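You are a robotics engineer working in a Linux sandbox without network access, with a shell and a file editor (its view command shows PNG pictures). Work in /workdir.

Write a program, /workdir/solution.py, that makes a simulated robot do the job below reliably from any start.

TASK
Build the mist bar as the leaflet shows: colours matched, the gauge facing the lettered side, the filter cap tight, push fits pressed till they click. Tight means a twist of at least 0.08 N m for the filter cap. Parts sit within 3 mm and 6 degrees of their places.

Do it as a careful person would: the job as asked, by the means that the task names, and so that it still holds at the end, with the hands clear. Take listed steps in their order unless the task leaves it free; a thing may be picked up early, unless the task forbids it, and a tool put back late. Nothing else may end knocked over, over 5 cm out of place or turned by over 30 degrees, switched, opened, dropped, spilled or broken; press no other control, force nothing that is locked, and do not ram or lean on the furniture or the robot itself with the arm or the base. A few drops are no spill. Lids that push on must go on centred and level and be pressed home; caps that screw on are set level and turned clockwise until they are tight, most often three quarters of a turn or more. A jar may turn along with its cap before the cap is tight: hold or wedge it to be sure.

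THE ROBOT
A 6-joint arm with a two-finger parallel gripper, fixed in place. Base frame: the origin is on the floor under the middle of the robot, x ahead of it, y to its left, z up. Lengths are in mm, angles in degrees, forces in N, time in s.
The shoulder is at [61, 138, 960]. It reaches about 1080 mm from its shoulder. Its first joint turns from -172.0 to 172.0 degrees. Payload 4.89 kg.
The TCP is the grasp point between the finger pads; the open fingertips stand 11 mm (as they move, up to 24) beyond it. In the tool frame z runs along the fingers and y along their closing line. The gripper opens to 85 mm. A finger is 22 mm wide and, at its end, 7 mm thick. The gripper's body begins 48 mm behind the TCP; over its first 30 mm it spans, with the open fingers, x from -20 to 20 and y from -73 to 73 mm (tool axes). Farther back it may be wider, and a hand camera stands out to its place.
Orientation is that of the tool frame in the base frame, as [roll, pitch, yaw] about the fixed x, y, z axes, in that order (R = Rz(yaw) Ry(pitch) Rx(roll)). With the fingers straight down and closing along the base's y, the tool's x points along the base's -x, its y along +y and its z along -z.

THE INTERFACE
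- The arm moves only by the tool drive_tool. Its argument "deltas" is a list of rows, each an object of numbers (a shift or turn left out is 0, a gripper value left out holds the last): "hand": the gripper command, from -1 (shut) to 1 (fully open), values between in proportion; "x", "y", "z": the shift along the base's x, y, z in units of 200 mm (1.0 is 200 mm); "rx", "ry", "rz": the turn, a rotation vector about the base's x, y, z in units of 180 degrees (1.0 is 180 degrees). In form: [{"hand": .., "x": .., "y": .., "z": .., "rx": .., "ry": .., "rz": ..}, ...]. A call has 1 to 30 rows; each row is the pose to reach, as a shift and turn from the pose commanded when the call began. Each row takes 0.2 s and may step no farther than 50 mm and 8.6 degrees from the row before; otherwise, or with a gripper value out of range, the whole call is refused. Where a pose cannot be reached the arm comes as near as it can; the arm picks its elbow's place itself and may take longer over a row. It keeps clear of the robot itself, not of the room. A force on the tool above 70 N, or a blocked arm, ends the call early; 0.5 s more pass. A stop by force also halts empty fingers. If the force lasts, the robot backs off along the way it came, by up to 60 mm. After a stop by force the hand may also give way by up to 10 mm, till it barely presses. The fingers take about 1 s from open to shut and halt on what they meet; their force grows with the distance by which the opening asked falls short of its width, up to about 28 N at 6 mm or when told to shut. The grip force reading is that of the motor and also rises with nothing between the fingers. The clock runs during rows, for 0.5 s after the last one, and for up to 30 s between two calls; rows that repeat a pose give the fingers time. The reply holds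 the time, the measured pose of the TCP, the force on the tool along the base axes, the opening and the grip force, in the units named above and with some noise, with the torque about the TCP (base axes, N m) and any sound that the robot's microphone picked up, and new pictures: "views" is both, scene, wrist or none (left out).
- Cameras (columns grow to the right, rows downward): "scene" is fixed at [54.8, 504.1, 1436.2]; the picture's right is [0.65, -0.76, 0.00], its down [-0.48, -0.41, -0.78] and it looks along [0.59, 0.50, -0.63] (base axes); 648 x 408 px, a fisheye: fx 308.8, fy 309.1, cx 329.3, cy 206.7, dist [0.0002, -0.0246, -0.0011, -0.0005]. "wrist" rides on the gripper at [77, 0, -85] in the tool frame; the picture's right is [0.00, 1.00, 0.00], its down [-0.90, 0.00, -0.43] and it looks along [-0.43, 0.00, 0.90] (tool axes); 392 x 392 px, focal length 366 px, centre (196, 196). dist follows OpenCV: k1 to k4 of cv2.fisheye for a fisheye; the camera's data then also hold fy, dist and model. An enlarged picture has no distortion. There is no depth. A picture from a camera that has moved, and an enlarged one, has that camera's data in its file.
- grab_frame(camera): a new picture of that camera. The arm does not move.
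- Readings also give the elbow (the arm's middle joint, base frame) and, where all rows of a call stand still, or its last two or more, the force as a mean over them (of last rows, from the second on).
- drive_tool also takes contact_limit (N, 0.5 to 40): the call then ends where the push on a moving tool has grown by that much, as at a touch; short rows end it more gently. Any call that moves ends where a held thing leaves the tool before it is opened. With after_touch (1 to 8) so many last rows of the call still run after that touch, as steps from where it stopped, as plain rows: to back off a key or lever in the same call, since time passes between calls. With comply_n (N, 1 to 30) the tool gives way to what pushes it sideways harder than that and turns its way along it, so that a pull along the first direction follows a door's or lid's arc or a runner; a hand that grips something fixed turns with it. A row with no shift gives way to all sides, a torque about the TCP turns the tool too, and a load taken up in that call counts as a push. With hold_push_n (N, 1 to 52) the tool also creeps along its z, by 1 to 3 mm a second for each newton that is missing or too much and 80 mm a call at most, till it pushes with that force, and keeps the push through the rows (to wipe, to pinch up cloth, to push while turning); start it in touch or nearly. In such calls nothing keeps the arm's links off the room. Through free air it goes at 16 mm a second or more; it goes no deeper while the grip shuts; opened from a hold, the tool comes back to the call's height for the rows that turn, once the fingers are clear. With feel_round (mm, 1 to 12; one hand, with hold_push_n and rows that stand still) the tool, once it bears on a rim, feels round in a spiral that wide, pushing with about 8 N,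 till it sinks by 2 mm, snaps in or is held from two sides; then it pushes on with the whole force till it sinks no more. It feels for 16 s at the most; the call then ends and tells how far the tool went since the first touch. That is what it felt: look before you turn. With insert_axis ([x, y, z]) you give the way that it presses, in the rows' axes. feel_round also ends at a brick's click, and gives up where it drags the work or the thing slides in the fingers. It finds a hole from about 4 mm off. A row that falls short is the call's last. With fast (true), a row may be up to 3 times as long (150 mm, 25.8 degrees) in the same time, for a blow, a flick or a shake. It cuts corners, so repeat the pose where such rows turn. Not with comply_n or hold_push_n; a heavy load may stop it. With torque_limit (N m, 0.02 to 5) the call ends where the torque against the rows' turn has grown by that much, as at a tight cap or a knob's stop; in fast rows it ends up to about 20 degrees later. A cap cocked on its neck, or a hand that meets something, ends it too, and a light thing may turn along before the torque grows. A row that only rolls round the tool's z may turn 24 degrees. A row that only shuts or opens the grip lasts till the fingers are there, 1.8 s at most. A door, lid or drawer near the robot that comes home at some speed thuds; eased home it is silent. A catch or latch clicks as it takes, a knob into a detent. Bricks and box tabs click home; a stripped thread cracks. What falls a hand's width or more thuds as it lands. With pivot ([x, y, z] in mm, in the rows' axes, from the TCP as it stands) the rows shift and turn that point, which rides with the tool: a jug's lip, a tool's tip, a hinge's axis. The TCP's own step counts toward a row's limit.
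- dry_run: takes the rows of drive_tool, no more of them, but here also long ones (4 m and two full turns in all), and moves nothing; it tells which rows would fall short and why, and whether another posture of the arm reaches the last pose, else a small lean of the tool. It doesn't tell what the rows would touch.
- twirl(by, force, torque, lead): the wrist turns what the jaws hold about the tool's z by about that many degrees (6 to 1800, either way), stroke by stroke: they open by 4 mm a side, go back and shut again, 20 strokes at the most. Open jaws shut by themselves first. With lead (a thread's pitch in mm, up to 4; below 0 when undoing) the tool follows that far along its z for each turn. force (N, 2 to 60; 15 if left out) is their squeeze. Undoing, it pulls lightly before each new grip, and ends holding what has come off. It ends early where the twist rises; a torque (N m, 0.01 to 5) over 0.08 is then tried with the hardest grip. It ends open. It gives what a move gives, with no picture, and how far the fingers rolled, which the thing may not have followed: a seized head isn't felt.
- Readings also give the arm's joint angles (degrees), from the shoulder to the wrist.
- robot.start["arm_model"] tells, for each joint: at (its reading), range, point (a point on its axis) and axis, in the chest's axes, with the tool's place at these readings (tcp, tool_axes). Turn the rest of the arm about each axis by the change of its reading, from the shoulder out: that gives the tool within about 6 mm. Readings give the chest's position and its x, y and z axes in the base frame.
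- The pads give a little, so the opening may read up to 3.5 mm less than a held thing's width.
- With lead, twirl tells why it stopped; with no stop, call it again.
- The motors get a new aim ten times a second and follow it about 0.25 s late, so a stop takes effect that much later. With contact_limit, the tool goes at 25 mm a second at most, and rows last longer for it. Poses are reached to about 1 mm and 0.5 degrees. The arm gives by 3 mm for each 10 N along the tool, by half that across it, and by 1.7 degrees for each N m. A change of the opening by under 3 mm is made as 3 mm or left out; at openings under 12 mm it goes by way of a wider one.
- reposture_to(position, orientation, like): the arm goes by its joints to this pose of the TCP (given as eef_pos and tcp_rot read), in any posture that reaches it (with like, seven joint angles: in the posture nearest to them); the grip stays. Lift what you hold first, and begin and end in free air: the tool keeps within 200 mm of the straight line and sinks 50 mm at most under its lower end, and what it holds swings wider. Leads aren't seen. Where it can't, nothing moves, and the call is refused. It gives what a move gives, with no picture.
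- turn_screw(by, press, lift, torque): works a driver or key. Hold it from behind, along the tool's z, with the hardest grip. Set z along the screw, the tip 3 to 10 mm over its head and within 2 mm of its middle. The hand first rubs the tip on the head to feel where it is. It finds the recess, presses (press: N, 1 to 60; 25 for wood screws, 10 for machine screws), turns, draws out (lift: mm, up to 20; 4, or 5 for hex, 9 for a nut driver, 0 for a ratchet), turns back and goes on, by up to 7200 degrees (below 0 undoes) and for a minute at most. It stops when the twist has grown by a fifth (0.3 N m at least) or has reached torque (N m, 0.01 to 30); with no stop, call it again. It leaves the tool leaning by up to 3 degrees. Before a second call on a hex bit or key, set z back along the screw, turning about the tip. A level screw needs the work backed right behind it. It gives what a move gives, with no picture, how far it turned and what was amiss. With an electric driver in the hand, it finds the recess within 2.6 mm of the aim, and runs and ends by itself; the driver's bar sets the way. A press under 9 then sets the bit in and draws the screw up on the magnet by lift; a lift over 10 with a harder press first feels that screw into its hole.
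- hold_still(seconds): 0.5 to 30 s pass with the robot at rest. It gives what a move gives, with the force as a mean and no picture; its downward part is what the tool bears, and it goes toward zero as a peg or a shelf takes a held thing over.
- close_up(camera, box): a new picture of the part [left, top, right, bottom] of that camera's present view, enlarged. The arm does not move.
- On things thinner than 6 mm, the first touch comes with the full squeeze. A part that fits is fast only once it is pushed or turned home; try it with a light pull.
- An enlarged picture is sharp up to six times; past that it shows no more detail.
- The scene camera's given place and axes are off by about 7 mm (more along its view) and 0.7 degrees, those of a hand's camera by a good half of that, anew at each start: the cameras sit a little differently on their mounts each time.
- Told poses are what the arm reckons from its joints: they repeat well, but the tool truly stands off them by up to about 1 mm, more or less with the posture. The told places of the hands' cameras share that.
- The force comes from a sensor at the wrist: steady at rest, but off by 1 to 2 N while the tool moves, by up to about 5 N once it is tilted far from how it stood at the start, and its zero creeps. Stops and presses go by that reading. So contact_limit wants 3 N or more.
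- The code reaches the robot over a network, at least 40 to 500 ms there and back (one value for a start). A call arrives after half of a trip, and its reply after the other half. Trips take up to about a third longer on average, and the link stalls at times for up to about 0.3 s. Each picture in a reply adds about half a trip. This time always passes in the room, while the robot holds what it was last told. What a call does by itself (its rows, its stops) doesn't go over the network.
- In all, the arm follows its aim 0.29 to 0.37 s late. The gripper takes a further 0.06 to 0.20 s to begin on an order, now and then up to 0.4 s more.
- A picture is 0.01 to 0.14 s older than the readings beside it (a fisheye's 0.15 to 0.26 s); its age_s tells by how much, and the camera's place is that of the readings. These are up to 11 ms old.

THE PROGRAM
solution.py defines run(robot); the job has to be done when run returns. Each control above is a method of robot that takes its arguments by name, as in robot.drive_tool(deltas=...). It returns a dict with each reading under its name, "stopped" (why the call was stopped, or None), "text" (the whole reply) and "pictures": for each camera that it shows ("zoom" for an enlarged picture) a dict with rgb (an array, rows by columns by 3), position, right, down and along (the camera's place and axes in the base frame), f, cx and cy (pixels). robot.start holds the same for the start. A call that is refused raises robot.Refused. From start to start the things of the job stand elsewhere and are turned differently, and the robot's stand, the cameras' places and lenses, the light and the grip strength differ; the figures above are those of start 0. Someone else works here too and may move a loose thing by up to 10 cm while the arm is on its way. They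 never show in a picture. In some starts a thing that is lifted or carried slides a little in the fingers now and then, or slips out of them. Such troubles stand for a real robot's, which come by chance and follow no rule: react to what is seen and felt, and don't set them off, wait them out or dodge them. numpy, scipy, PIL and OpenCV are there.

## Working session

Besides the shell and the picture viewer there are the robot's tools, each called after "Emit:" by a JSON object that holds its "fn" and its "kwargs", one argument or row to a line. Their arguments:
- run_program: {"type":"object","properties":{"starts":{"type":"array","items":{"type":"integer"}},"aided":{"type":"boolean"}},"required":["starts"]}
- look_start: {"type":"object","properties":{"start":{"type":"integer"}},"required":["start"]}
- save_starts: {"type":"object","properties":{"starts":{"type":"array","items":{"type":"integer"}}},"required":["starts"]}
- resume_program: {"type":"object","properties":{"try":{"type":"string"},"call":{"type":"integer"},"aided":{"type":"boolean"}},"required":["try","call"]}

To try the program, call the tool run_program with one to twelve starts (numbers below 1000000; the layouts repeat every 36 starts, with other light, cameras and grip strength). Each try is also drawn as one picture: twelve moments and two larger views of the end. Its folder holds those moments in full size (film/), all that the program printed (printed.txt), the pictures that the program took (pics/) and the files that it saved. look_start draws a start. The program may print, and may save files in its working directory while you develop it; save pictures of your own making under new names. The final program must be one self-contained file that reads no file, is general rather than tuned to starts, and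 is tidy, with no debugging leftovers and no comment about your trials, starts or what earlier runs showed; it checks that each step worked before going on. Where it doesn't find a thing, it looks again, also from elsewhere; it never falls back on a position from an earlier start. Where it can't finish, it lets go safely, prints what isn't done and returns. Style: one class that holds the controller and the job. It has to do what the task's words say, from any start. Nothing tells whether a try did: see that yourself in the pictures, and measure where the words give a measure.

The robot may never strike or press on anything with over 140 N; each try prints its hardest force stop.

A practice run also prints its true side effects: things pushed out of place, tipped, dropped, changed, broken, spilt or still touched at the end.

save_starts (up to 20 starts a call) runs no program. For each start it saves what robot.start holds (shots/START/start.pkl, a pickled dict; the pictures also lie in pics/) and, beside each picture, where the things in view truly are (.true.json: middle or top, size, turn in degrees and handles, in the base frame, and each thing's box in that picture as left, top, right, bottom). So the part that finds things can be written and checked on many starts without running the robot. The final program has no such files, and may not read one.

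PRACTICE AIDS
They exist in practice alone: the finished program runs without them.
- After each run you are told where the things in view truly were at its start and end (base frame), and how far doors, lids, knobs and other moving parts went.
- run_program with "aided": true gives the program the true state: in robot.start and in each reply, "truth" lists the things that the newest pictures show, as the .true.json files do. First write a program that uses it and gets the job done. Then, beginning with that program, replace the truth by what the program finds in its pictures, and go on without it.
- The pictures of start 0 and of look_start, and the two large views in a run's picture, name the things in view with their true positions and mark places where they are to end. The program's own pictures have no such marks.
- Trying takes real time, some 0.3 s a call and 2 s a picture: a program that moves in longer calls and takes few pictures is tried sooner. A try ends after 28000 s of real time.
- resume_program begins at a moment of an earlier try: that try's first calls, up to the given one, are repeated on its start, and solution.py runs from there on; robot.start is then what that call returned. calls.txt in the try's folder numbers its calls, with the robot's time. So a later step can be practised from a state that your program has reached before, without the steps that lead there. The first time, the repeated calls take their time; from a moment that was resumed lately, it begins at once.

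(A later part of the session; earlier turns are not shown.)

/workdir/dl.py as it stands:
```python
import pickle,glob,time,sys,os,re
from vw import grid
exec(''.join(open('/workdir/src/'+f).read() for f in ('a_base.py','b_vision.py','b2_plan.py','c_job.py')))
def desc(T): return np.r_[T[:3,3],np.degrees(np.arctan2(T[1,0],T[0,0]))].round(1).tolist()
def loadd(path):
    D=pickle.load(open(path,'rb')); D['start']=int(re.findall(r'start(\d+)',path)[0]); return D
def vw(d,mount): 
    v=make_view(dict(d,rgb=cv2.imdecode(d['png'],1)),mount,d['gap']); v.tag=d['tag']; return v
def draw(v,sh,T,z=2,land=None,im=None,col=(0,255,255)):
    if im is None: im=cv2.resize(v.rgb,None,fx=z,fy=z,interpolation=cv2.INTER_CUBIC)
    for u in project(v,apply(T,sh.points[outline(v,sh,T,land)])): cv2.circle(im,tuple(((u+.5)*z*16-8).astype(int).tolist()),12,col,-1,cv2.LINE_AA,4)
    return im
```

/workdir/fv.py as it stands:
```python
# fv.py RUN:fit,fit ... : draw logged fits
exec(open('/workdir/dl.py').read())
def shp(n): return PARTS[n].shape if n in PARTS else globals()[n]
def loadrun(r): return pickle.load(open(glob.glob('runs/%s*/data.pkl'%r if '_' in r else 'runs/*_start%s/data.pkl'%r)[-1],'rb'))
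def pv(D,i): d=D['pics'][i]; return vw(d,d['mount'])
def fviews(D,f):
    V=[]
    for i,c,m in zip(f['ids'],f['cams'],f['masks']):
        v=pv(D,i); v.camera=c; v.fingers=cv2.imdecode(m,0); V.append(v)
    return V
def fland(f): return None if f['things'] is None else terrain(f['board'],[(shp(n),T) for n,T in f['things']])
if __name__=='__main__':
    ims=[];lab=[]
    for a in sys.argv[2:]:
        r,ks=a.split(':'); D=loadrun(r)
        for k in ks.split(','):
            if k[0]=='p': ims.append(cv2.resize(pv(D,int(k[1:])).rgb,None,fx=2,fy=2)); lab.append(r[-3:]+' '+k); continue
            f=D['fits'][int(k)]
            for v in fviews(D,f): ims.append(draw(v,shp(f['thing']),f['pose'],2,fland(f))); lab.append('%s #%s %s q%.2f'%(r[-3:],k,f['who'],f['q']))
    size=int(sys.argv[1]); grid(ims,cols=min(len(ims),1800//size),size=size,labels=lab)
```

Emit:
{"fn": "run_program", "kwargs": {
  "starts": [3053,3055,3056,3057,3058,3059,3062,3063,3064,3085]
}}

```text
start 3053: the program ran to its end; ended at 1298 s after 473 calls; force stops 0; side effects: none; picture: runs/032_start3053/film.png
truly, at the start (base frame, mm): mist bar manifold middle [655.0, 439.0, 760.0], turned -24.0 degrees; filter cartridge middle [617.0, 301.0, 754.0], turned -109.0 degrees; riser pipe middle [879.0, 234.0, 739.0], turned 116.0 degrees; mist nozzle middle [755.0, 169.0, 741.0], turned -176.0 degrees; riser pipe middle [844.0, 207.0, 763.0], turned -45.0 degrees; mist nozzle middle [858.0, 520.0, 729.0], turned 19.0 degrees; riser pipe middle [886.0, 165.0, 769.0], turned -45.0 degrees; mist nozzle middle [619.0, 202.0, 729.0], turned -169.0 degrees; filter cap middle [317.0, 511.0, 735.0], turned -62.0 degrees; valve wheel middle [893.0, 388.0, 743.0], turned 153.0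 degrees; pressure gauge middle [428.0, 583.0, 741.0], turned -54.0 degrees
truly, at the end (base frame, mm): mist bar manifold middle [654.0, 439.0, 760.0], turned -24.0 degrees; riser pipe middle [637.0, 447.0, 782.0], turned 28.0 degrees; mist nozzle middle [637.0, 447.0, 811.0], turned 117.0 degrees; riser pipe middle [682.0, 427.0, 788.0], turned -29.0 degrees; mist nozzle middle [682.0, 427.0, 823.0], turned -106.0 degrees; riser pipe middle [728.0, 406.0, 794.0], turned -34.0 degrees; mist nozzle middle [728.0, 406.0, 835.0], turned -44.0 degrees; filter cap middle [545.0, 487.0, 786.0], turned -78.0 degrees; valve wheel middle [591.0, 467.0, 789.0], turned 157.0 degrees; pressure gauge middle [774.0, 386.0, 788.0], turned -23.0 degrees; mist bar board middle [674.0, 426.0, 732.0], turned -45.0 degrees; mist bar leaflet middle [985.0, 725.0, 853.0], turned -33.0 degrees
truly, parts that move: clip jar lid turns from 0 (shut) to 220 (open) degrees: 220 at the start, 220 to 220 on the way, 220 at the end
The mist bar is built.
final leans [0.2, 0.5, 0.7]

start 3055: the program ran to its end; ended at 1327 s after 461 calls; force stops 0; side effects: none; picture: runs/032_start3055/film.png
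truly, at the start (base frame, mm): mist bar manifold middle [667.0, 615.0, 760.0], turned -47.0 degrees; filter cartridge middle [350.0, 698.0, 728.0], turned -52.0 degrees; mist nozzle middle [430.0, 533.0, 729.0], turned 40.0 degrees; riser pipe middle [883.0, 351.0, 769.0], turned -47.0 degrees; filter cap middle [465.0, 662.0, 747.0], turned 27.0 degrees; pressure gauge middle [309.0, 806.0, 742.0], turned -153.0 degrees
truly, at the end (base frame, mm): mist bar manifold middle [666.0, 615.0, 760.0], turned -46.0 degrees; riser pipe middle [653.0, 629.0, 782.0], turned -30.0 degrees; mist nozzle middle [653.0, 629.0, 811.0], turned -123.0 degrees; riser pipe middle [687.0, 593.0, 788.0], turned -14.0 degrees; mist nozzle middle [687.0, 593.0, 823.0], turned -143.0 degrees; riser pipe middle [722.0, 557.0, 794.0], turned -16.0 degrees; mist nozzle middle [722.0, 556.0, 835.0], turned -58.0 degrees; filter cap middle [584.0, 701.0, 786.0], turned -5.0 degrees; valve wheel middle [619.0, 665.0, 789.0], turned 134.0 degrees; pressure gauge middle [756.0, 520.0, 788.0], turned -46.0 degrees; mist bar board middle [678.0, 618.0, 732.0], turned -47.0 degrees
truly, parts that move: saucers drawer slides from 0 (shut) to 270 (open) mm: 0 at the start, 0 to 0 on the way, 0 at the end
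The mist bar is built.
final leans [0.2, 0.5, 1.4]

start 3056: the program ran to its end; ended at 1125 s after 389 calls; force stops 0; side effects: none; picture: runs/032_start3056/film.png
truly, at the start (base frame, mm): mist bar manifold middle [693.0, 448.0, 760.0], turned 151.0 degrees; filter cartridge middle [627.0, 658.0, 754.0], turned -70.0 degrees; riser pipe middle [814.0, 191.0, 739.0], turned 50.0 degrees; mist nozzle middle [572.0, 308.0, 729.0], turned -123.0 degrees; riser pipe middle [862.0, 208.0, 763.0], turned -46.0 degrees; mist nozzle middle [664.0, 301.0, 741.0], turned 7.0 degrees; riser pipe middle [904.0, 164.0, 769.0], turned -46.0 degrees; mist nozzle middle [829.0, 125.0, 741.0], turned -115.0 degrees; filter cap middle [463.0, 558.0, 747.0], turned -78.0 degrees; valve wheel middle [869.0, 457.0, 743.0], turned 39.0 degrees; pressure gauge middle [566.0, 600.0, 741.0], turned 174.0 degrees; mist bar board middle [697.0, 430.0, 732.0], turned -46.0 degrees
truly, at the end (base frame, mm): mist bar manifold middle [692.0, 448.0, 760.0], turned 151.0 degrees; riser pipe middle [709.0, 438.0, 782.0], turned 117.0 degrees; mist nozzle middle [709.0, 438.0, 811.0], turned -129.0 degrees; riser pipe middle [666.0, 463.0, 788.0], turned -26.0 degrees; mist nozzle middle [666.0, 463.0, 823.0], turned -126.0 degrees; riser pipe middle [622.0, 487.0, 794.0], turned -19.0 degrees; mist nozzle middle [622.0, 487.0, 835.0], turned 89.0 degrees; filter cap middle [796.0, 389.0, 786.0], turned -126.0 degrees; valve wheel middle [753.0, 413.0, 789.0], turned 16.0 degrees; pressure gauge middle [579.0, 512.0, 788.0], turned 151.0 degrees; mist bar board middle [697.0, 430.0, 732.0], turned -46.0 degrees
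The mist bar is built.
final leans [0.3, 0.5, 2.1]

start 3057: the program ran to its end; ended at 1157 s after 419 calls; force stops 0; side effects: none; picture: runs/032_start3057/film.png
truly, at the start (base frame, mm): mist bar manifold middle [635.0, 537.0, 760.0], turned -45.0 degrees; filter cartridge middle [407.0, 648.0, 754.0], turned 61.0 degrees; riser pipe middle [774.0, 364.0, 757.0], turned -45.0 degrees; mist nozzle middle [749.0, 532.0, 741.0], turned -93.0 degrees; riser pipe middle [816.0, 321.0, 763.0], turned -45.0 degrees; mist nozzle middle [731.0, 571.0, 741.0], turned -114.0 degrees; riser pipe middle [859.0, 279.0, 769.0], turned -45.0 degrees; mist nozzle middle [621.0, 388.0, 741.0], turned -143.0 degrees; filter cap middle [468.0, 467.0, 741.0], turned -115.0 degrees; valve wheel middle [839.0, 517.0, 743.0], turned 98.0 degrees; pressure gauge middle [476.0, 686.0, 741.0], turned -12.0 degrees
truly, at the end (base frame, mm): mist bar manifold middle [635.0, 536.0, 760.0], turned -45.0 degrees; riser pipe middle [621.0, 550.0, 782.0], turned -67.0 degrees; mist nozzle middle [621.0, 550.0, 811.0], turned -109.0 degrees; riser pipe middle [656.0, 515.0, 788.0], turned -24.0 degrees; mist nozzle middle [656.0, 515.0, 823.0], turned 104.0 degrees; riser pipe middle [692.0, 480.0, 794.0], turned -28.0 degrees; mist nozzle middle [692.0, 480.0, 835.0], turned -44.0 degrees; filter cap middle [550.0, 620.0, 786.0], turned -110.0 degrees; valve wheel middle [585.0, 585.0, 789.0], turned 45.0 degrees; pressure gauge middle [727.0, 445.0, 788.0], turned -45.0 degrees; mist bar board middle [646.0, 540.0, 732.0], turned -45.0 degrees
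The mist bar is built.
final leans [0.2, 0.0, 0.2]

start 3058: the program ran to its end; ended at 1144 s after 397 calls; force stops 0; side effects: none; picture: runs/032_start3058/film.png
truly, at the start (base frame, mm): mist bar manifold middle [548.0, 407.0, 760.0], turned -65.0 degrees; filter cartridge middle [551.0, 583.0, 754.0], turned 20.0 degrees; riser pipe middle [736.0, 284.0, 739.0], turned -151.0 degrees; mist nozzle middle [767.0, 385.0, 741.0], turned -106.0 degrees; riser pipe middle [761.0, 224.0, 763.0], turned -44.0 degrees; mist nozzle middle [841.0, 278.0, 741.0], turned -60.0 degrees; riser pipe middle [804.0, 183.0, 769.0], turned -44.0 degrees; mist nozzle middle [734.0, 55.0, 729.0], turned -90.0 degrees; filter cap middle [453.0, 667.0, 747.0], turned 98.0 degrees; valve wheel middle [562.0, 654.0, 743.0], turned 74.0 degrees; pressure gauge middle [273.0, 535.0, 741.0], turned -107.0 degrees; mist bar board middle [586.0, 439.0, 732.0], turned -44.0 degrees
truly, at the end (base frame, mm): mist bar manifold middle [548.0, 407.0, 760.0], turned -64.0 degrees; riser pipe middle [539.0, 425.0, 782.0], turned -136.0 degrees; mist nozzle middle [539.0, 425.0, 811.0], turned -140.0 degrees; riser pipe middle [561.0, 380.0, 788.0], turned -34.0 degrees; mist nozzle middle [561.0, 380.0, 823.0], turned -146.0 degrees; riser pipe middle [583.0, 335.0, 794.0], turned -39.0 degrees; mist nozzle middle [583.0, 335.0, 835.0], turned -179.0 degrees; filter cap middle [496.0, 515.0, 786.0], turned 97.0 degrees; valve wheel middle [518.0, 470.0, 789.0], turned 116.0 degrees; pressure gauge middle [604.0, 290.0, 788.0], turned -64.0 degrees; mist bar board middle [586.0, 439.0, 732.0], turned -44.0 degrees
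The mist bar is built.
final leans [1.0, 0.5, 1.6]

start 3059: the program ran to its end; ended at 1539 s after 538 calls; force stops 1, the hardest at 70 N; side effects: none; picture: runs/032_start3059/film.png
truly, at the start (base frame, mm): mist bar manifold middle [672.0, 396.0, 760.0], turned -47.0 degrees; filter cartridge middle [533.0, 537.0, 754.0], turned 168.0 degrees; riser pipe middle [832.0, 230.0, 739.0], turned 72.0 degrees; mist nozzle middle [908.0, 302.0, 741.0], turned -121.0 degrees; riser pipe middle [844.0, 174.0, 763.0], turned -47.0 degrees; mist nozzle middle [685.0, 492.0, 741.0], turned 71.0 degrees; riser pipe middle [885.0, 130.0, 769.0], turned -47.0 degrees; mist nozzle middle [816.0, 272.0, 741.0], turned -173.0 degrees; filter cap middle [327.0, 561.0, 747.0], turned 76.0 degrees; valve wheel middle [925.0, 213.0, 743.0], turned 81.0 degrees; pressure gauge middle [461.0, 604.0, 741.0], turned -166.0 degrees
truly, at the end (base frame, mm): mist bar manifold middle [564.0, 498.0, 760.0], turned -41.0 degrees; riser pipe middle [549.0, 511.0, 782.0], turned -164.0 degrees; mist nozzle middle [549.0, 511.0, 811.0], turned 68.0 degrees; riser pipe middle [587.0, 478.0, 788.0], turned -25.0 degrees; mist nozzle middle [587.0, 478.0, 823.0], turned -68.0 degrees; riser pipe middle [624.0, 445.0, 794.0], turned -6.0 degrees; mist nozzle middle [624.0, 445.0, 836.0], turned -120.0 degrees; filter cap middle [474.0, 576.0, 786.0], turned 56.0 degrees; valve wheel middle [511.0, 543.0, 789.0], turned 49.0 degrees; pressure gauge middle [662.0, 412.0, 788.0], turned -41.0 degrees; mist bar board middle [641.0, 437.0, 732.0], turned -48.0 degrees
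truly, parts that move: saucers drawer slides from 0 (shut) to 270 (open) mm: 0 at the start, 0 to 0 on the way, 0 at the end
The mist bar is built.
final leans [0.2, 0.5, 1.1]

start 3062: the program ran to its end; ended at 1156 s after 424 calls; force stops 0; side effects: none; picture: runs/032_start3062/film.png
truly, at the start (base frame, mm): mist bar manifold middle [521.0, 494.0, 760.0], turned -45.0 degrees; filter cartridge middle [252.0, 516.0, 742.0], turned -33.0 degrees; riser pipe middle [698.0, 237.0, 739.0], turned 134.0 degrees; mist nozzle middle [808.0, 318.0, 741.0], turned 69.0 degrees; riser pipe middle [702.0, 278.0, 763.0], turned -45.0 degrees; mist nozzle middle [747.0, 190.0, 741.0], turned -58.0 degrees; riser pipe middle [745.0, 236.0, 769.0], turned -45.0 degrees; mist nozzle middle [613.0, 506.0, 741.0], turned 168.0 degrees; filter cap middle [296.0, 636.0, 747.0], turned 41.0 degrees; valve wheel middle [519.0, 615.0, 743.0], turned 174.0 degrees; pressure gauge middle [488.0, 423.0, 741.0], turned -2.0 degrees; mist bar board middle [532.0, 497.0, 732.0], turned -45.0 degrees
truly, at the end (base frame, mm): mist bar manifold middle [521.0, 494.0, 760.0], turned -45.0 degrees; riser pipe middle [508.0, 508.0, 782.0], turned -116.0 degrees; mist nozzle middle [508.0, 508.0, 811.0], turned -132.0 degrees; riser pipe middle [543.0, 472.0, 788.0], turned -34.0 degrees; mist nozzle middle [543.0, 472.0, 823.0], turned -157.0 degrees; riser pipe middle [578.0, 437.0, 794.0], turned -47.0 degrees; mist nozzle middle [578.0, 437.0, 836.0], turned -25.0 degrees; filter cap middle [437.0, 579.0, 786.0], turned 25.0 degrees; valve wheel middle [472.0, 543.0, 789.0], turned 90.0 degrees; pressure gauge middle [614.0, 402.0, 788.0], turned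 -45.0 degrees; mist bar board middle [532.0, 497.0, 732.0], turned -45.0 degrees
truly, parts that move: saucers drawer slides from 0 (shut) to 270 (open) mm: 0 at the start, 0 to 0 on the way, 0 at the end
The mist bar is built.
final leans [0.5, 0.8, 0.7]

start 3063: the program ran to its end; ended at 1159 s after 445 calls; force stops 0; side effects: none; picture: runs/032_start3063/film.png
truly, at the start (base frame, mm): mist bar manifold middle [627.0, 665.0, 760.0], turned 139.0 degrees; filter cartridge middle [552.0, 556.0, 754.0], turned 152.0 degrees; riser pipe middle [796.0, 397.0, 739.0], turned 113.0 degrees; mist nozzle middle [839.0, 616.0, 741.0], turned 131.0 degrees; riser pipe middle [802.0, 444.0, 763.0], turned -41.0 degrees; mist nozzle middle [727.0, 475.0, 741.0], turned -60.0 degrees; riser pipe middle [847.0, 404.0, 769.0], turned -41.0 degrees; mist nozzle middle [644.0, 474.0, 741.0], turned -9.0 degrees; filter cap middle [434.0, 679.0, 747.0], turned 56.0 degrees; valve wheel middle [672.0, 795.0, 743.0], turned -179.0 degrees; pressure gauge middle [264.0, 809.0, 741.0], turned -40.0 degrees
truly, at the end (base frame, mm): mist bar manifold middle [627.0, 665.0, 760.0], turned 139.0 degrees; riser pipe middle [642.0, 652.0, 782.0], turned 153.0 degrees; mist nozzle middle [642.0, 652.0, 811.0], turned 60.0 degrees; riser pipe middle [604.0, 685.0, 788.0], turned -28.0 degrees; mist nozzle middle [604.0, 685.0, 823.0], turned -146.0 degrees; riser pipe middle [567.0, 718.0, 794.0], turned -25.0 degrees; mist nozzle middle [567.0, 718.0, 835.0], turned -158.0 degrees; filter cap middle [717.0, 586.0, 786.0], turned 87.0 degrees; valve wheel middle [679.0, 619.0, 789.0], turned 138.0 degrees; pressure gauge middle [529.0, 751.0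, 788.0], turned 139.0 degrees; mist bar board middle [619.0, 651.0, 732.0], turned -41.0 degrees; mist bar leaflet middle [923.0, 921.0, 853.0], turned -53.0 degrees
truly, parts that move: saucers drawer slides from 0 (shut) to 270 (open) mm: 0 at the start, 0 to 0 on the way, 0 at the end
The mist bar is built.
final leans [0.5, 0.1, 0.7]

start 3064: the program ran to its end; ended at 1184 s after 411 calls; force stops 0; side effects: none; picture: runs/032_start3064/film.png
truly, at the start (base frame, mm): mist bar manifold middle [663.0, 423.0, 760.0], turned -45.0 degrees; filter cartridge middle [333.0, 579.0, 754.0], turned -138.0 degrees; riser pipe middle [892.0, 215.0, 739.0], turned -64.0 degrees; riser pipe middle [844.0, 207.0, 763.0], turned -45.0 degrees; mist nozzle middle [891.0, 54.0, 729.0], turned 148.0 degrees; riser pipe middle [886.0, 165.0, 769.0], turned -45.0 degrees; filter cap middle [618.0, 327.0, 747.0], turned 84.0 degrees; valve wheel middle [523.0, 674.0, 743.0], turned -21.0 degrees; pressure gauge middle [493.0, 485.0, 741.0], turned 41.0 degrees
truly, at the end (base frame, mm): mist bar manifold middle [663.0, 423.0, 760.0], turned -45.0 degrees; riser pipe middle [649.0, 437.0, 782.0], turned -124.0 degrees; mist nozzle middle [649.0, 437.0, 811.0], turned -97.0 degrees; riser pipe middle [684.0, 402.0, 788.0], turned -26.0 degrees; mist nozzle middle [684.0, 402.0, 823.0], turned -114.0 degrees; riser pipe middle [720.0, 366.0, 794.0], turned -19.0 degrees; mist nozzle middle [720.0, 366.0, 835.0], turned -119.0 degrees; filter cap middle [578.0, 508.0, 786.0], turned 101.0 degrees; valve wheel middle [613.0, 472.0, 789.0], turned -89.0 degrees; pressure gauge middle [755.0, 331.0, 788.0], turned -45.0 degrees; mist bar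 board middle [674.0, 426.0, 732.0], turned -45.0 degrees
truly, parts that move: saucers drawer slides from 0 (shut) to 270 (open) mm: 0 at the start, 0 to 0 on the way, 0 at the end
The mist bar is built.
final leans [0.3, 0.3, 0.9]

start 3085: the program ran to its end; ended at 1223 s after 432 calls; force stops 0; side effects: none; picture: runs/032_start3085/film.png
truly, at the start (base frame, mm): mist bar manifold middle [592.0, 426.0, 760.0], turned -45.0 degrees; filter cartridge middle [515.0, 239.0, 742.0], turned 112.0 degrees; riser pipe middle [730.0, 205.0, 739.0], turned -126.0 degrees; mist nozzle middle [549.0, 207.0, 729.0], turned 85.0 degrees; riser pipe middle [773.0, 210.0, 763.0], turned -45.0 degrees; mist nozzle middle [779.0, 342.0, 741.0], turned -51.0 degrees; riser pipe middle [815.0, 168.0, 769.0], turned -45.0 degrees; mist nozzle middle [765.0, 412.0, 741.0], turned 174.0 degrees; filter cap middle [399.0, 381.0, 741.0], turned -21.0 degrees; valve wheel middle [729.0, 501.0, 743.0], turned -90.0 degrees; pressure gauge middle [354.0, 409.0, 729.0], turned 52.0 degrees
truly, at the end (base frame, mm): mist bar manifold middle [592.0, 426.0, 760.0], turned -45.0 degrees; riser pipe middle [578.0, 440.0, 782.0], turned -12.0 degrees; mist nozzle middle [578.0, 440.0, 811.0], turned 164.0 degrees; riser pipe middle [613.0, 405.0, 788.0], turned -30.0 degrees; mist nozzle middle [613.0, 405.0, 823.0], turned -142.0 degrees; riser pipe middle [649.0, 369.0, 794.0], turned -10.0 degrees; mist nozzle middle [649.0, 369.0, 835.0], turned -164.0 degrees; filter cap middle [507.0, 511.0, 786.0], turned -19.0 degrees; valve wheel middle [543.0, 475.0, 789.0], turned -135.0 degrees; pressure gauge middle [684.0, 334.0, 788.0], turned -45.0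 degrees; mist bar board middle [603.0, 429.0, 732.0], turned -45.0 degrees
The mist bar is built.
final leans [0.4, 1.1, 0.6]
```

```bash
cd /workdir; python st.py 032 30 | cut -c1-700 | head -10; grep -v -E 'nudge|seen_at_seat|  rec ' runs/032_start3059/log.txt | sed 's/the force on the tool changed by as much as was asked; the commanded pose now lies on the row.s line, as far along as the tool got/TOUCH/' | cut -c1-220 | awk '$1>230' | head -120
```

```text
start3053 1298.1 213 plans 14 | 436.5 search True; pick#47 ynoz q0.00; 978.5 pick False; 993.9 search True
start3055 1326.1 194 plans 15 | SLIP@1025.5 bnoz; thud@1025.5; 1052.2 search True; pick#62 ggau q0.63; reach@1282.8
start3056 1124.2 137 plans 11 | held#40 rnoz 0>0 w26 q0.56>0.88 d3.9 r0; held#60 ggau 30>60 w40 q0.61>0.78 d3.8 r4
start3057 1156.5 155 plans 12 | pick#9 fcap q0.69; feel rnoz; 833.2 straighten None; pick#65 ggau q0.64; feel ggau
start3058 1144.0 169 plans 13 | pick#9 fcap q0.66; pick#39 rnoz q0.00; 769.4 pick False; 790.1 search True
start3059 1538.4 349 plans 19 | pick#9 fcap q0.68; pick#15 vwhe q0.00; 482.9 pick False; 504.2 search True; held#31 yris 0>0 w15 q0.27>0.42 d0.0 r0 DOUBT; 686.5 ASIDE yris; 706.4 search True; held#39 bris 15>14 w15 q0.07>0.26 d0.0 r0 DOUBT; SLIP@792.0 bris; 795.8 ASIDE bris; 908.4 find_manifold True; 964.3 search_top False; 1032.6 search True; pick#45 bris q0.61; 1058.2 pick False; pick#49 rnoz q0.01; 1082.5 pick False; 1103.1 search True; pick#56 ynoz q0.00; 1173.4 pick False; 1193.9 search True; pick#69 ggau q0.10; 1317.7 pick False; 1335.3 search True
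start3062 1155.3 168 plans 13 | 950.0 straighten None; held#61 bnoz 29>59 w19 q0.31>0.76 d5.6 r5
start3063 1159.3 163 plans 14 | held#42 rnoz 23>8 w26 q0.21>0.97 d3.3 r6; SLIP@824.5 rnoz; thud@824.5; 852.4 search True; reach@1119.8
start3064 1183.5 171 plans 13 | pick#59 ggau q0.00; 1006.2 pick False; 1027.0 search True
start3085 1222.7 173 plans 12 | pick#9 fcap q0.60; 837.9 straighten None; 981.9 straighten None
 282.5 [91] get_bearings (True, [])
 282.5 [91] secure None
 282.5 [91] plan filter cartridge tilt 0>0 w16 cost1.4/5.5 open 32,32 final
 302.0   fit#3 pick filter cartridge q0.90 shown 134 d [-0.2, -0.0, 0.0] rot [-0.0, 0.0, -0.1]
 305.7 [95] lower (-0.6, 'F', [0.5, -0.2, 0.2], 'gap', 32.4)
 309.6 [97] pick filter cartridge True
 312.3   fit#4 measure_held filter cartridge q0.69 shown 79 d [0.4, 0.3, 0.1] rot [0.0, 0.6, -0.0]
 312.3 [99] measure_held (np.True_, '#4', 'q0 0.69', 'best', [6], [np.float64(0.74)], 'tip', [0.7, 0.3, 0.2], 'rot', [-0.0, 0.9, -0.0])
 312.3   fit#5 track_manifold MANIFOLD_TOP q0.73 shown 339 d [-0.3, -0.1, 0.2] rot [0.0, 0.0, 0.0]
 312.3 [100] has_room True
 317.5 [103] lower (0.1, 'F', [-0.6, 0.0, -0.5], 'gap', 16.1)
 317.5 [103] ease_in 0.1
 317.5 [103] insert filter cartridge True
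 317.5 [103] fit_in filter cartridge True
 320.8 [105] carry filter cartridge (True, 'left at', [-124.7, -0.1, 15.0])
 320.8 [105] carry filter cartridge (True, array([590.70420308, 484.06327534, 785.28532917]))
 327.6   fit#6 track_manifold MANIFOLD_TOP q0.68 shown 796 d [-0.1, -0.0, -0.1] rot [-0.0, 0.0, -0.1]
 327.6 [109] look_at_seat filter cartridge lean 0.6
 327.6 [109] confirm filter cartridge True
 327.6 [109] add filter cartridge True
 327.6 [109] plan filter cap tilt 0>0 w36 cost1.1/5.1 open 52,52 final
 339.8   fit#9 pick filter cap q0.68 shown 238 d [-0.2, 0.2, 0.0] rot [-0.0, 0.0, 1.3]
 343.6 [113] lower (-0.5, 'F', [0.4, -0.6, 0.1], 'gap', 52.3)
 347.6 [115] pick filter cap True
 352.2   fit#10 measure_held filter cap q0.64 shown 149 d [0.2, -0.5, 0.1] rot [0.1, 0.7, 0.0]
 352.2 [117] measure_held (np.True_, '#10', 'q0 0.64', 'best', [5], [np.float64(0.66)], 'tip', [0.4, -0.5, 0.1], 'rot', [0.0, 0.9, -0.0])
 352.2   fit#11 track_manifold MANIFOLD_TOP q0.78 shown 265 d [0.2, -0.0, 0.2] rot [0.0, 0.0, 0.1]
 352.2 [118] has_room True
 355.5     call 121 drive_tool stopped in row 6: TOUCH F [0.1, 0.4, -0.4] gap 35.3
 357.6 [121] lower (-0.3, 'F', [0.0, 0.2, -0.4], 'gap', 35.3)
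 357.6 [121] ease_in -0.3
 357.6 [121] insert filter cap True
 357.6 [121] fit_in filter cap True
 360.9 [123] carry filter cap (True, 'left at', [-124.8, -0.7, 21.5])
 360.9 [123] carry filter cap (True, array([590.30262522, 483.67514274, 791.79472056]))
 365.3 [125] lower (0.0, 'F', [-0.9, 0.1, 0.0], 'gap', 52.1)
 367.0     call 127 twirl fingers rolled: 720.0 F [0.5, 0.2, 0.0] gap 53.5
 419.7     call 128 twirl fingers rolled: 359.0|stopped: the twist at the wrist rose to the torque asked for F [-0.6, 0.5, 0.4] gap 53.5
 461.6 [130] tighten True
 474.4   fit#12 track_manifold MANIFOLD_TOP q0.70 shown 876 d [-0.5, 0.1, -0.1] rot [-0.0, -0.0, 0.1]
 474.4 [135] look_at_seat filter cap lean 0.5
 474.4 [135] confirm filter cap True
 474.4 [135] add filter cap True
 474.4 [135] plan valve wheel tilt 0>0 w37 cost1.8/5.8 open 53,53 final
 482.9   fit#15 pick valve wheel q0.00 shown 179 d [0.0, 0.0, 0.0] rot [0.0, 0.0, 0.0]
 482.9 [137] pick valve wheel False
 504.2 [144] search valve wheel True
 504.2 [144] plan valve wheel tilt 15>14 w37 cost1.8/6.1 open 53,53 final
 516.1   fit#16 pick valve wheel q0.91 shown 197 d [0.1, -0.1, 0.0] rot [0.0, -0.0, -0.4]
 519.4 [148] lower (0.3, 'F', [-1.1, -1.1, 1.3], 'gap', 53.3)
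 523.3 [150] pick valve wheel True
 529.2   fit#17 measure_held valve wheel q0.88 shown 149 d [0.3, 1.2, 0.3] rot [0.7, 0.2, -0.5]
 529.2 [152] measure_held (np.True_, '#17', 'q0 0.88', 'best', [2], [np.float64(0.89)], 'tip', [0.3, 1.0, 0.3], 'rot', [0.7, 0.3, -0.5])
 529.2   fit#18 track_manifold MANIFOLD_TOP q0.51 shown 351 d [0.3, -0.3, -0.0] rot [-0.0, -0.0, -0.1]
 529.2 [153] has_room True
 533.0     call 156 drive_tool stopped in row 3: TOUCH F [-0.5, 0.1, 1.3] gap 37.7
 534.3 [156] lower (6.8, 'F', [0.0, -0.1, 0.9], 'gap', 37.7)
 542.2 [162] ease_in 0.9
 546.1     call 166 drive_tool heard: snap F [-4.5, -1.9, 23.1] gap 37.7
 547.4 [166] ease_in 4.9
 551.3 [169] insert valve wheel True
 551.3 [169] fit_in valve wheel True
 554.4 [171] carry valve wheel (True, 'left at', [-75.0, -0.1, 19.5])
 554.4 [171] carry valve wheel (True, array([624.32362376, 447.29780715, 789.54424937]))
 567.5   fit#19 track_manifold MANIFOLD_TOP q0.76 shown 1047 d [-0.2, -0.0, -0.3] rot [-0.0, -0.0, 0.1]
 567.5 [176] look_at_seat valve wheel lean 0.6
 567.5 [176] confirm valve wheel True
 567.5 [176] add valve wheel True
 567.5 [176] plan red riser tilt 26>3 w51 cost3.3/17.5 open 67,67 halt [726.1, 217.7, 739.5, 16.0, 90.0]
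 582.4   fit#22 pick red riser q0.87 shown 144 d [-1.3, 0.7, -0.1] rot [-0.0, 0.0, 0.1]
 585.5 [180] lower (0.1, 'F', [-1.0, 0.2, 1.4], 'gap', 66.7)
 589.5 [182] pick red riser True
 593.2   fit#23 measure_held red riser q0.81 shown 142 d [-0.1, -0.1, 0.2] rot [-0.4, -0.0, 0.0]
 593.2 [184] measure_held (np.True_, '#23', 'q0 0.81', 'best', [2], [np.float64(0.83)], 'tip', [-0.4, -0.1, 0.5], 'rot', [-0.3, -0.8, 0.1])
 593.2 [184] has_room True
 595.0     call 186 drive_tool stopped in row 6: TOUCH F [0.6, 0.1, 0.2] gap 50.9
 596.9     call 187 drive_tool stopped in row 2: TOUCH F [-0.3, 0.2, 1.1] gap 50.9
 598.1 [187] lower (2.2, 'F', [0.2, 0.0, 0.7], 'gap', 50.9)
 598.1 [187] lay_down True
 600.9 [189] carry red riser (True, 'left at', [185.2, -92.8, -31.0])
 600.9 [189] carry red riser (True, array([733.28411127, 193.42949278, 738.77288496]))
 600.9 [189] plan red riser tilt 37>52 w15 cost2.9/9.5 open 31,31 final
 607.3   fit#24 pick red riser q0.93 shown 168 d [4.2, 1.3, 0.0] rot [-0.0, -0.0, 0.6]
 610.6 [193] lower (0.2, 'F', [0.1, -0.6, -1.9], 'gap', 30.7)
 614.4 [195] pick red riser True
 620.3   fit#25 measure_held red riser q0.73 shown 129 d [-0.5, 0.1, -0.0] rot [0.1, -0.2, -0.1]
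 620.3 [197] measure_held (np.True_, '#25', 'q0 0.73', 'best', [2], [np.float64(0.78)], 'tip', [-1.0, 0.0, 0.6], 'rot', [0.2, -1.0, -0.2])
 620.3   fit#26 track_manifold MANIFOLD_TOP q0.84 shown 399 d [-0.4, -0.7, 0.3] rot [0.0, -0.0, -0.1]
 620.3 [198] has_room True
 623.8     call 201 drive_tool stopped in row 5: TOUCH F [-0.9, -0.7, 1.1] gap 14.9
 625.5 [201] lower (1.5, 'F', [1.9, -0.5, 0.7], 'gap', 14.9)
 629.5 [204] ease_in 1.1
 629.5     call 205 drive_tool heard: snap F [-2.7, 0.8, 13.1] gap 14.9
 630.8 [205] ease_in 4.7
 634.7 [208] insert red riser True
 634.7 [208] fit_in red riser True
 638.1 [210] carry red riser (True, 'left at', [-25.3, 0.9, 11.3])
 638.1 [210] carry red riser (True, array([658.25710574, 410.76673984, 781.55640612]))
 651.5   fit#27 track_manifold MANIFOLD_TOP q0.88 shown 1044 d [0.5, 0.8, -0.4] rot [-0.0, -0.0, 0.1]
 651.5 [215] look_at_seat red riser lean 0.5
 651.5 [215] confirm red riser True
 651.5 [215] add red riser True
 651.5 [215] plan yellow riser tilt 0>0 w15 cost1.5/5.5 open 31,31 final
 663.2   fit#30 pick yellow riser q0.92 shown 167 d [-0.2, -0.0, 0.0] rot [0.0, 0.0, 0.8]
 667.1 [219] lower (0.4, 'F', [2.8, 0.8, 0.7], 'gap', 30.7)
 671.1 [221] pick yellow riser True
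 671.1     call 222 drive_tool stopped in row 16: the force on the tool passed its limit at 70 N (the readings are from after the stop); the commanded pose is now the measured one F [0.3, 1.4, 0.0] gap 14.9
 674.9   fit#31 measure_held yellow riser q0.27 shown 125 d [0.2, -0.8, 0.1] rot [0.6, 0.2, -0.0]
 674.9 [223] measure_held (np.False_, '#31', 'q0 0.27', 'best', [], np.float64(0.42), 'tip', [0.0, 0.0, 0.0], 'rot', [0.0, 0.0, 0.0])
 674.9 [223] fit_in yellow riser False
 681.0     call 225 drive_tool stopped in row 12: TOUCH F [0.4, 0.4, 0.5] gap 7.9
 684.0     call 226 drive_tool stopped in row 3: TOUCH F [0.6, 0.9, 1.4] gap 7.9
 685.3     call 227 drive_tool stopped in row 2: TOUCH F [0.6, 0.1, 0.7] gap 7.9
 686.5 [227] lower (3.0, 'F', [3.4, 0.3, 0.3], 'gap', 7.9)
 686.5 [227] set_aside [395.7, 590.2, 758.3, -179.8, -50.1, -120.0]
 689.7 [229] carry yellow riser (False, 'left at', [-330.3, -88.3, -26.5])
 689.7 [229] carry yellow riser (False, array([385.82257723, 574.37685367, 743.10667902]))
 706.4 [236] search yellow riser True
 706.4 [236] plan yellow riser tilt 51>38 w15 cost2.9/9.6 open 31,31 final
 721.1   fit#32 pick yellow riser q0.83 shown 199 d [-0.1, 0.1, -0.0] rot [0.0, -0.0, -0.1]
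```

```bash
cd /workdir && grep -v -E 'nudge|seen_at_seat|  rec ' runs/032_start3059/log.txt | sed 's/the force on the tool changed by as much as was asked; the commanded pose now lies on the row.s line, as far along as the tool got/TOUCH/' | cut -c1-220 | awk '$1>720 && $1<1075' | head -90; python fv.py 440 032_start3059:30,31,32,33,38,39 | tail -1
```

```text
 721.1   fit#32 pick yellow riser q0.83 shown 199 d [-0.1, 0.1, -0.0] rot [0.0, -0.0, -0.1]
 724.4 [240] lower (-0.1, 'F', [3.2, 0.8, 0.5], 'gap', 31.2)
 728.4 [242] pick yellow riser True
 734.2   fit#33 measure_held yellow riser q0.77 shown 154 d [0.1, 0.2, 0.5] rot [0.2, -0.2, -0.1]
 734.2 [244] measure_held (np.True_, '#33', 'q0 0.77', 'best', [2], [np.float64(0.8)], 'tip', [-0.2, 0.0, 0.9], 'rot', [0.2, 0.1, -0.1])
 734.2   fit#34 track_manifold MANIFOLD_TOP q0.89 shown 555 d [-0.1, 0.0, 0.1] rot [0.0, -0.0, -0.2]
 734.2 [245] has_room True
 737.7     call 248 drive_tool stopped in row 5: TOUCH F [-1.9, -0.9, 2.4] gap 14.9
 739.5 [248] lower (1.0, 'F', [-0.6, -0.2, 1.0], 'gap', 14.9)
 743.4 [251] ease_in 0.7
 746.0     call 254 drive_tool heard: snap F [-1.5, -2.2, 16.8] gap 14.9
 747.4 [254] ease_in 4.7
 751.3 [257] insert yellow riser True
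 751.3 [257] fit_in yellow riser True
 754.7 [259] carry yellow riser (True, 'left at', [25.2, 0.2, 17.3])
 754.7 [259] carry yellow riser (True, array([692.44631648, 374.04379761, 787.39347884]))
 767.5   fit#35 track_manifold MANIFOLD_TOP q0.83 shown 1232 d [0.2, 0.0, -0.3] rot [-0.0, 0.0, 0.2]
 767.5 [264] look_at_seat yellow riser lean 0.1
 767.5 [264] confirm yellow riser True
 767.5 [264] add yellow riser True
 767.5 [264] plan blue riser tilt 15>14 w15 cost1.6/5.9 open 31,31 final
 779.7   fit#38 pick blue riser q0.96 shown 193 d [-0.1, -0.1, 0.0] rot [-0.0, 0.0, -0.2]
 783.8 [268] lower (-0.4, 'F', [2.1, 0.4, -1.8], 'gap', 30.7)
 787.8 [270] pick blue riser True
 787.8     call 271 drive_tool heard: snap F [1.5, -0.5, 2.4] gap 7.9
 792.0   fit#39 measure_held blue riser q0.07 shown 42 d [0.0, -0.1, 0.0] rot [0.2, 0.0, 0.1]
 792.0 [272] measure_held (np.False_, '#39', 'q0 0.07', 'best', [], np.float64(0.26), 'tip', [0.0, 0.0, 0.0], 'rot', [0.0, 0.0, 0.0])
 792.0 [272] fit_in blue riser False
 792.0     call 273 drive_tool stopped in row 14: the held thing left the tool; the commanded pose is now the measured one F [-0.3, -0.3, 0.1] gap 0.0
 795.8 [273] set_aside [541.8, 488.8, 900.9, 177.6, 21.4, -137.9]
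 799.0 [275] carry blue riser (False, 'left at', [-163.0, -17.8, 108.7])
 799.0 [275] carry blue riser (False, array([551.46607335, 499.7397993 , 878.40168757]))
 851.6   fit#40 track_manifold MANIFOLD_TOP q0.61 shown 579 d [3.9, 4.5, 0.1] rot [0.0, 0.0, 5.9]
 896.9   fit#41 track_manifold MANIFOLD_TOP q0.22 shown 1029 d [-0.9, 1.0, -0.3] rot [-0.0, 0.0, 0.0]
 901.9   fit#42 find_manifold MANIFOLD_TOP q0.69 shown 781 d [2.3, 2.5, 0.1] rot [-0.0, -0.0, -2.2]
 908.4   fit#43 track_manifold MANIFOLD_TOP q0.42 shown 1546 d [-0.1, -0.6, 0.4] rot [0.0, -0.0, 0.2]
 908.4 [307] find_manifold True
 964.3   fit#44 track_manifold MANIFOLD_TOP q0.80 shown 1085 d [0.2, 0.3, -0.2] rot [0.0, 0.0, -0.2]
 964.3 [317] search_top blue riser False
1032.6 [331] search blue riser True
1032.6 [331] plan blue riser tilt 0>0 w15 cost1.9/6.0 open 31,31 final
1043.5   fit#45 pick blue riser q0.61 shown 139 d [-0.5, -0.1, -0.0] rot [0.0, -0.0, -0.0]
1047.1 [335] lower (-0.2, 'F', [0.8, 0.6, 0.2], 'gap', 31.2)
1048.8     call 337 drive_tool stopped in row 2: TOUCH F [0.1, -1.6, 0.4] gap 14.9
1049.9     call 338 drive_tool stopped in row 3: TOUCH F [-2.0, -2.5, -0.2] gap 14.9
1051.0     call 339 drive_tool stopped in row 3: TOUCH F [-2.4, -0.9, -0.5] gap 14.9
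1052.2     call 340 drive_tool heard: pop|stopped in row 5: TOUCH F [1.1, -2.3, 1.2] gap 14.9
1053.8     call 341 drive_tool stopped in row 3: TOUCH F [0.7, -0.9, -0.9] gap 14.9
1055.0 [341] lower (3.0, 'F', [2.0, -0.2, -2.3], 'gap', 14.9)
1058.2 [343] pick blue riser False
1070.3   fit#46 track_manifold MANIFOLD_TOP q0.81 shown 1088 d [0.8, -0.7, -0.2] rot [0.0, 0.0, -0.1]
1070.3 [348] look_at_seat blue riser lean 0.2
1070.3 [348] confirm blue riser True
1070.3 [348] add blue riser True
1070.3 [348] plan red nozzle tilt 37>51 w19 cost2.5/8.8 open 35,35 final
```

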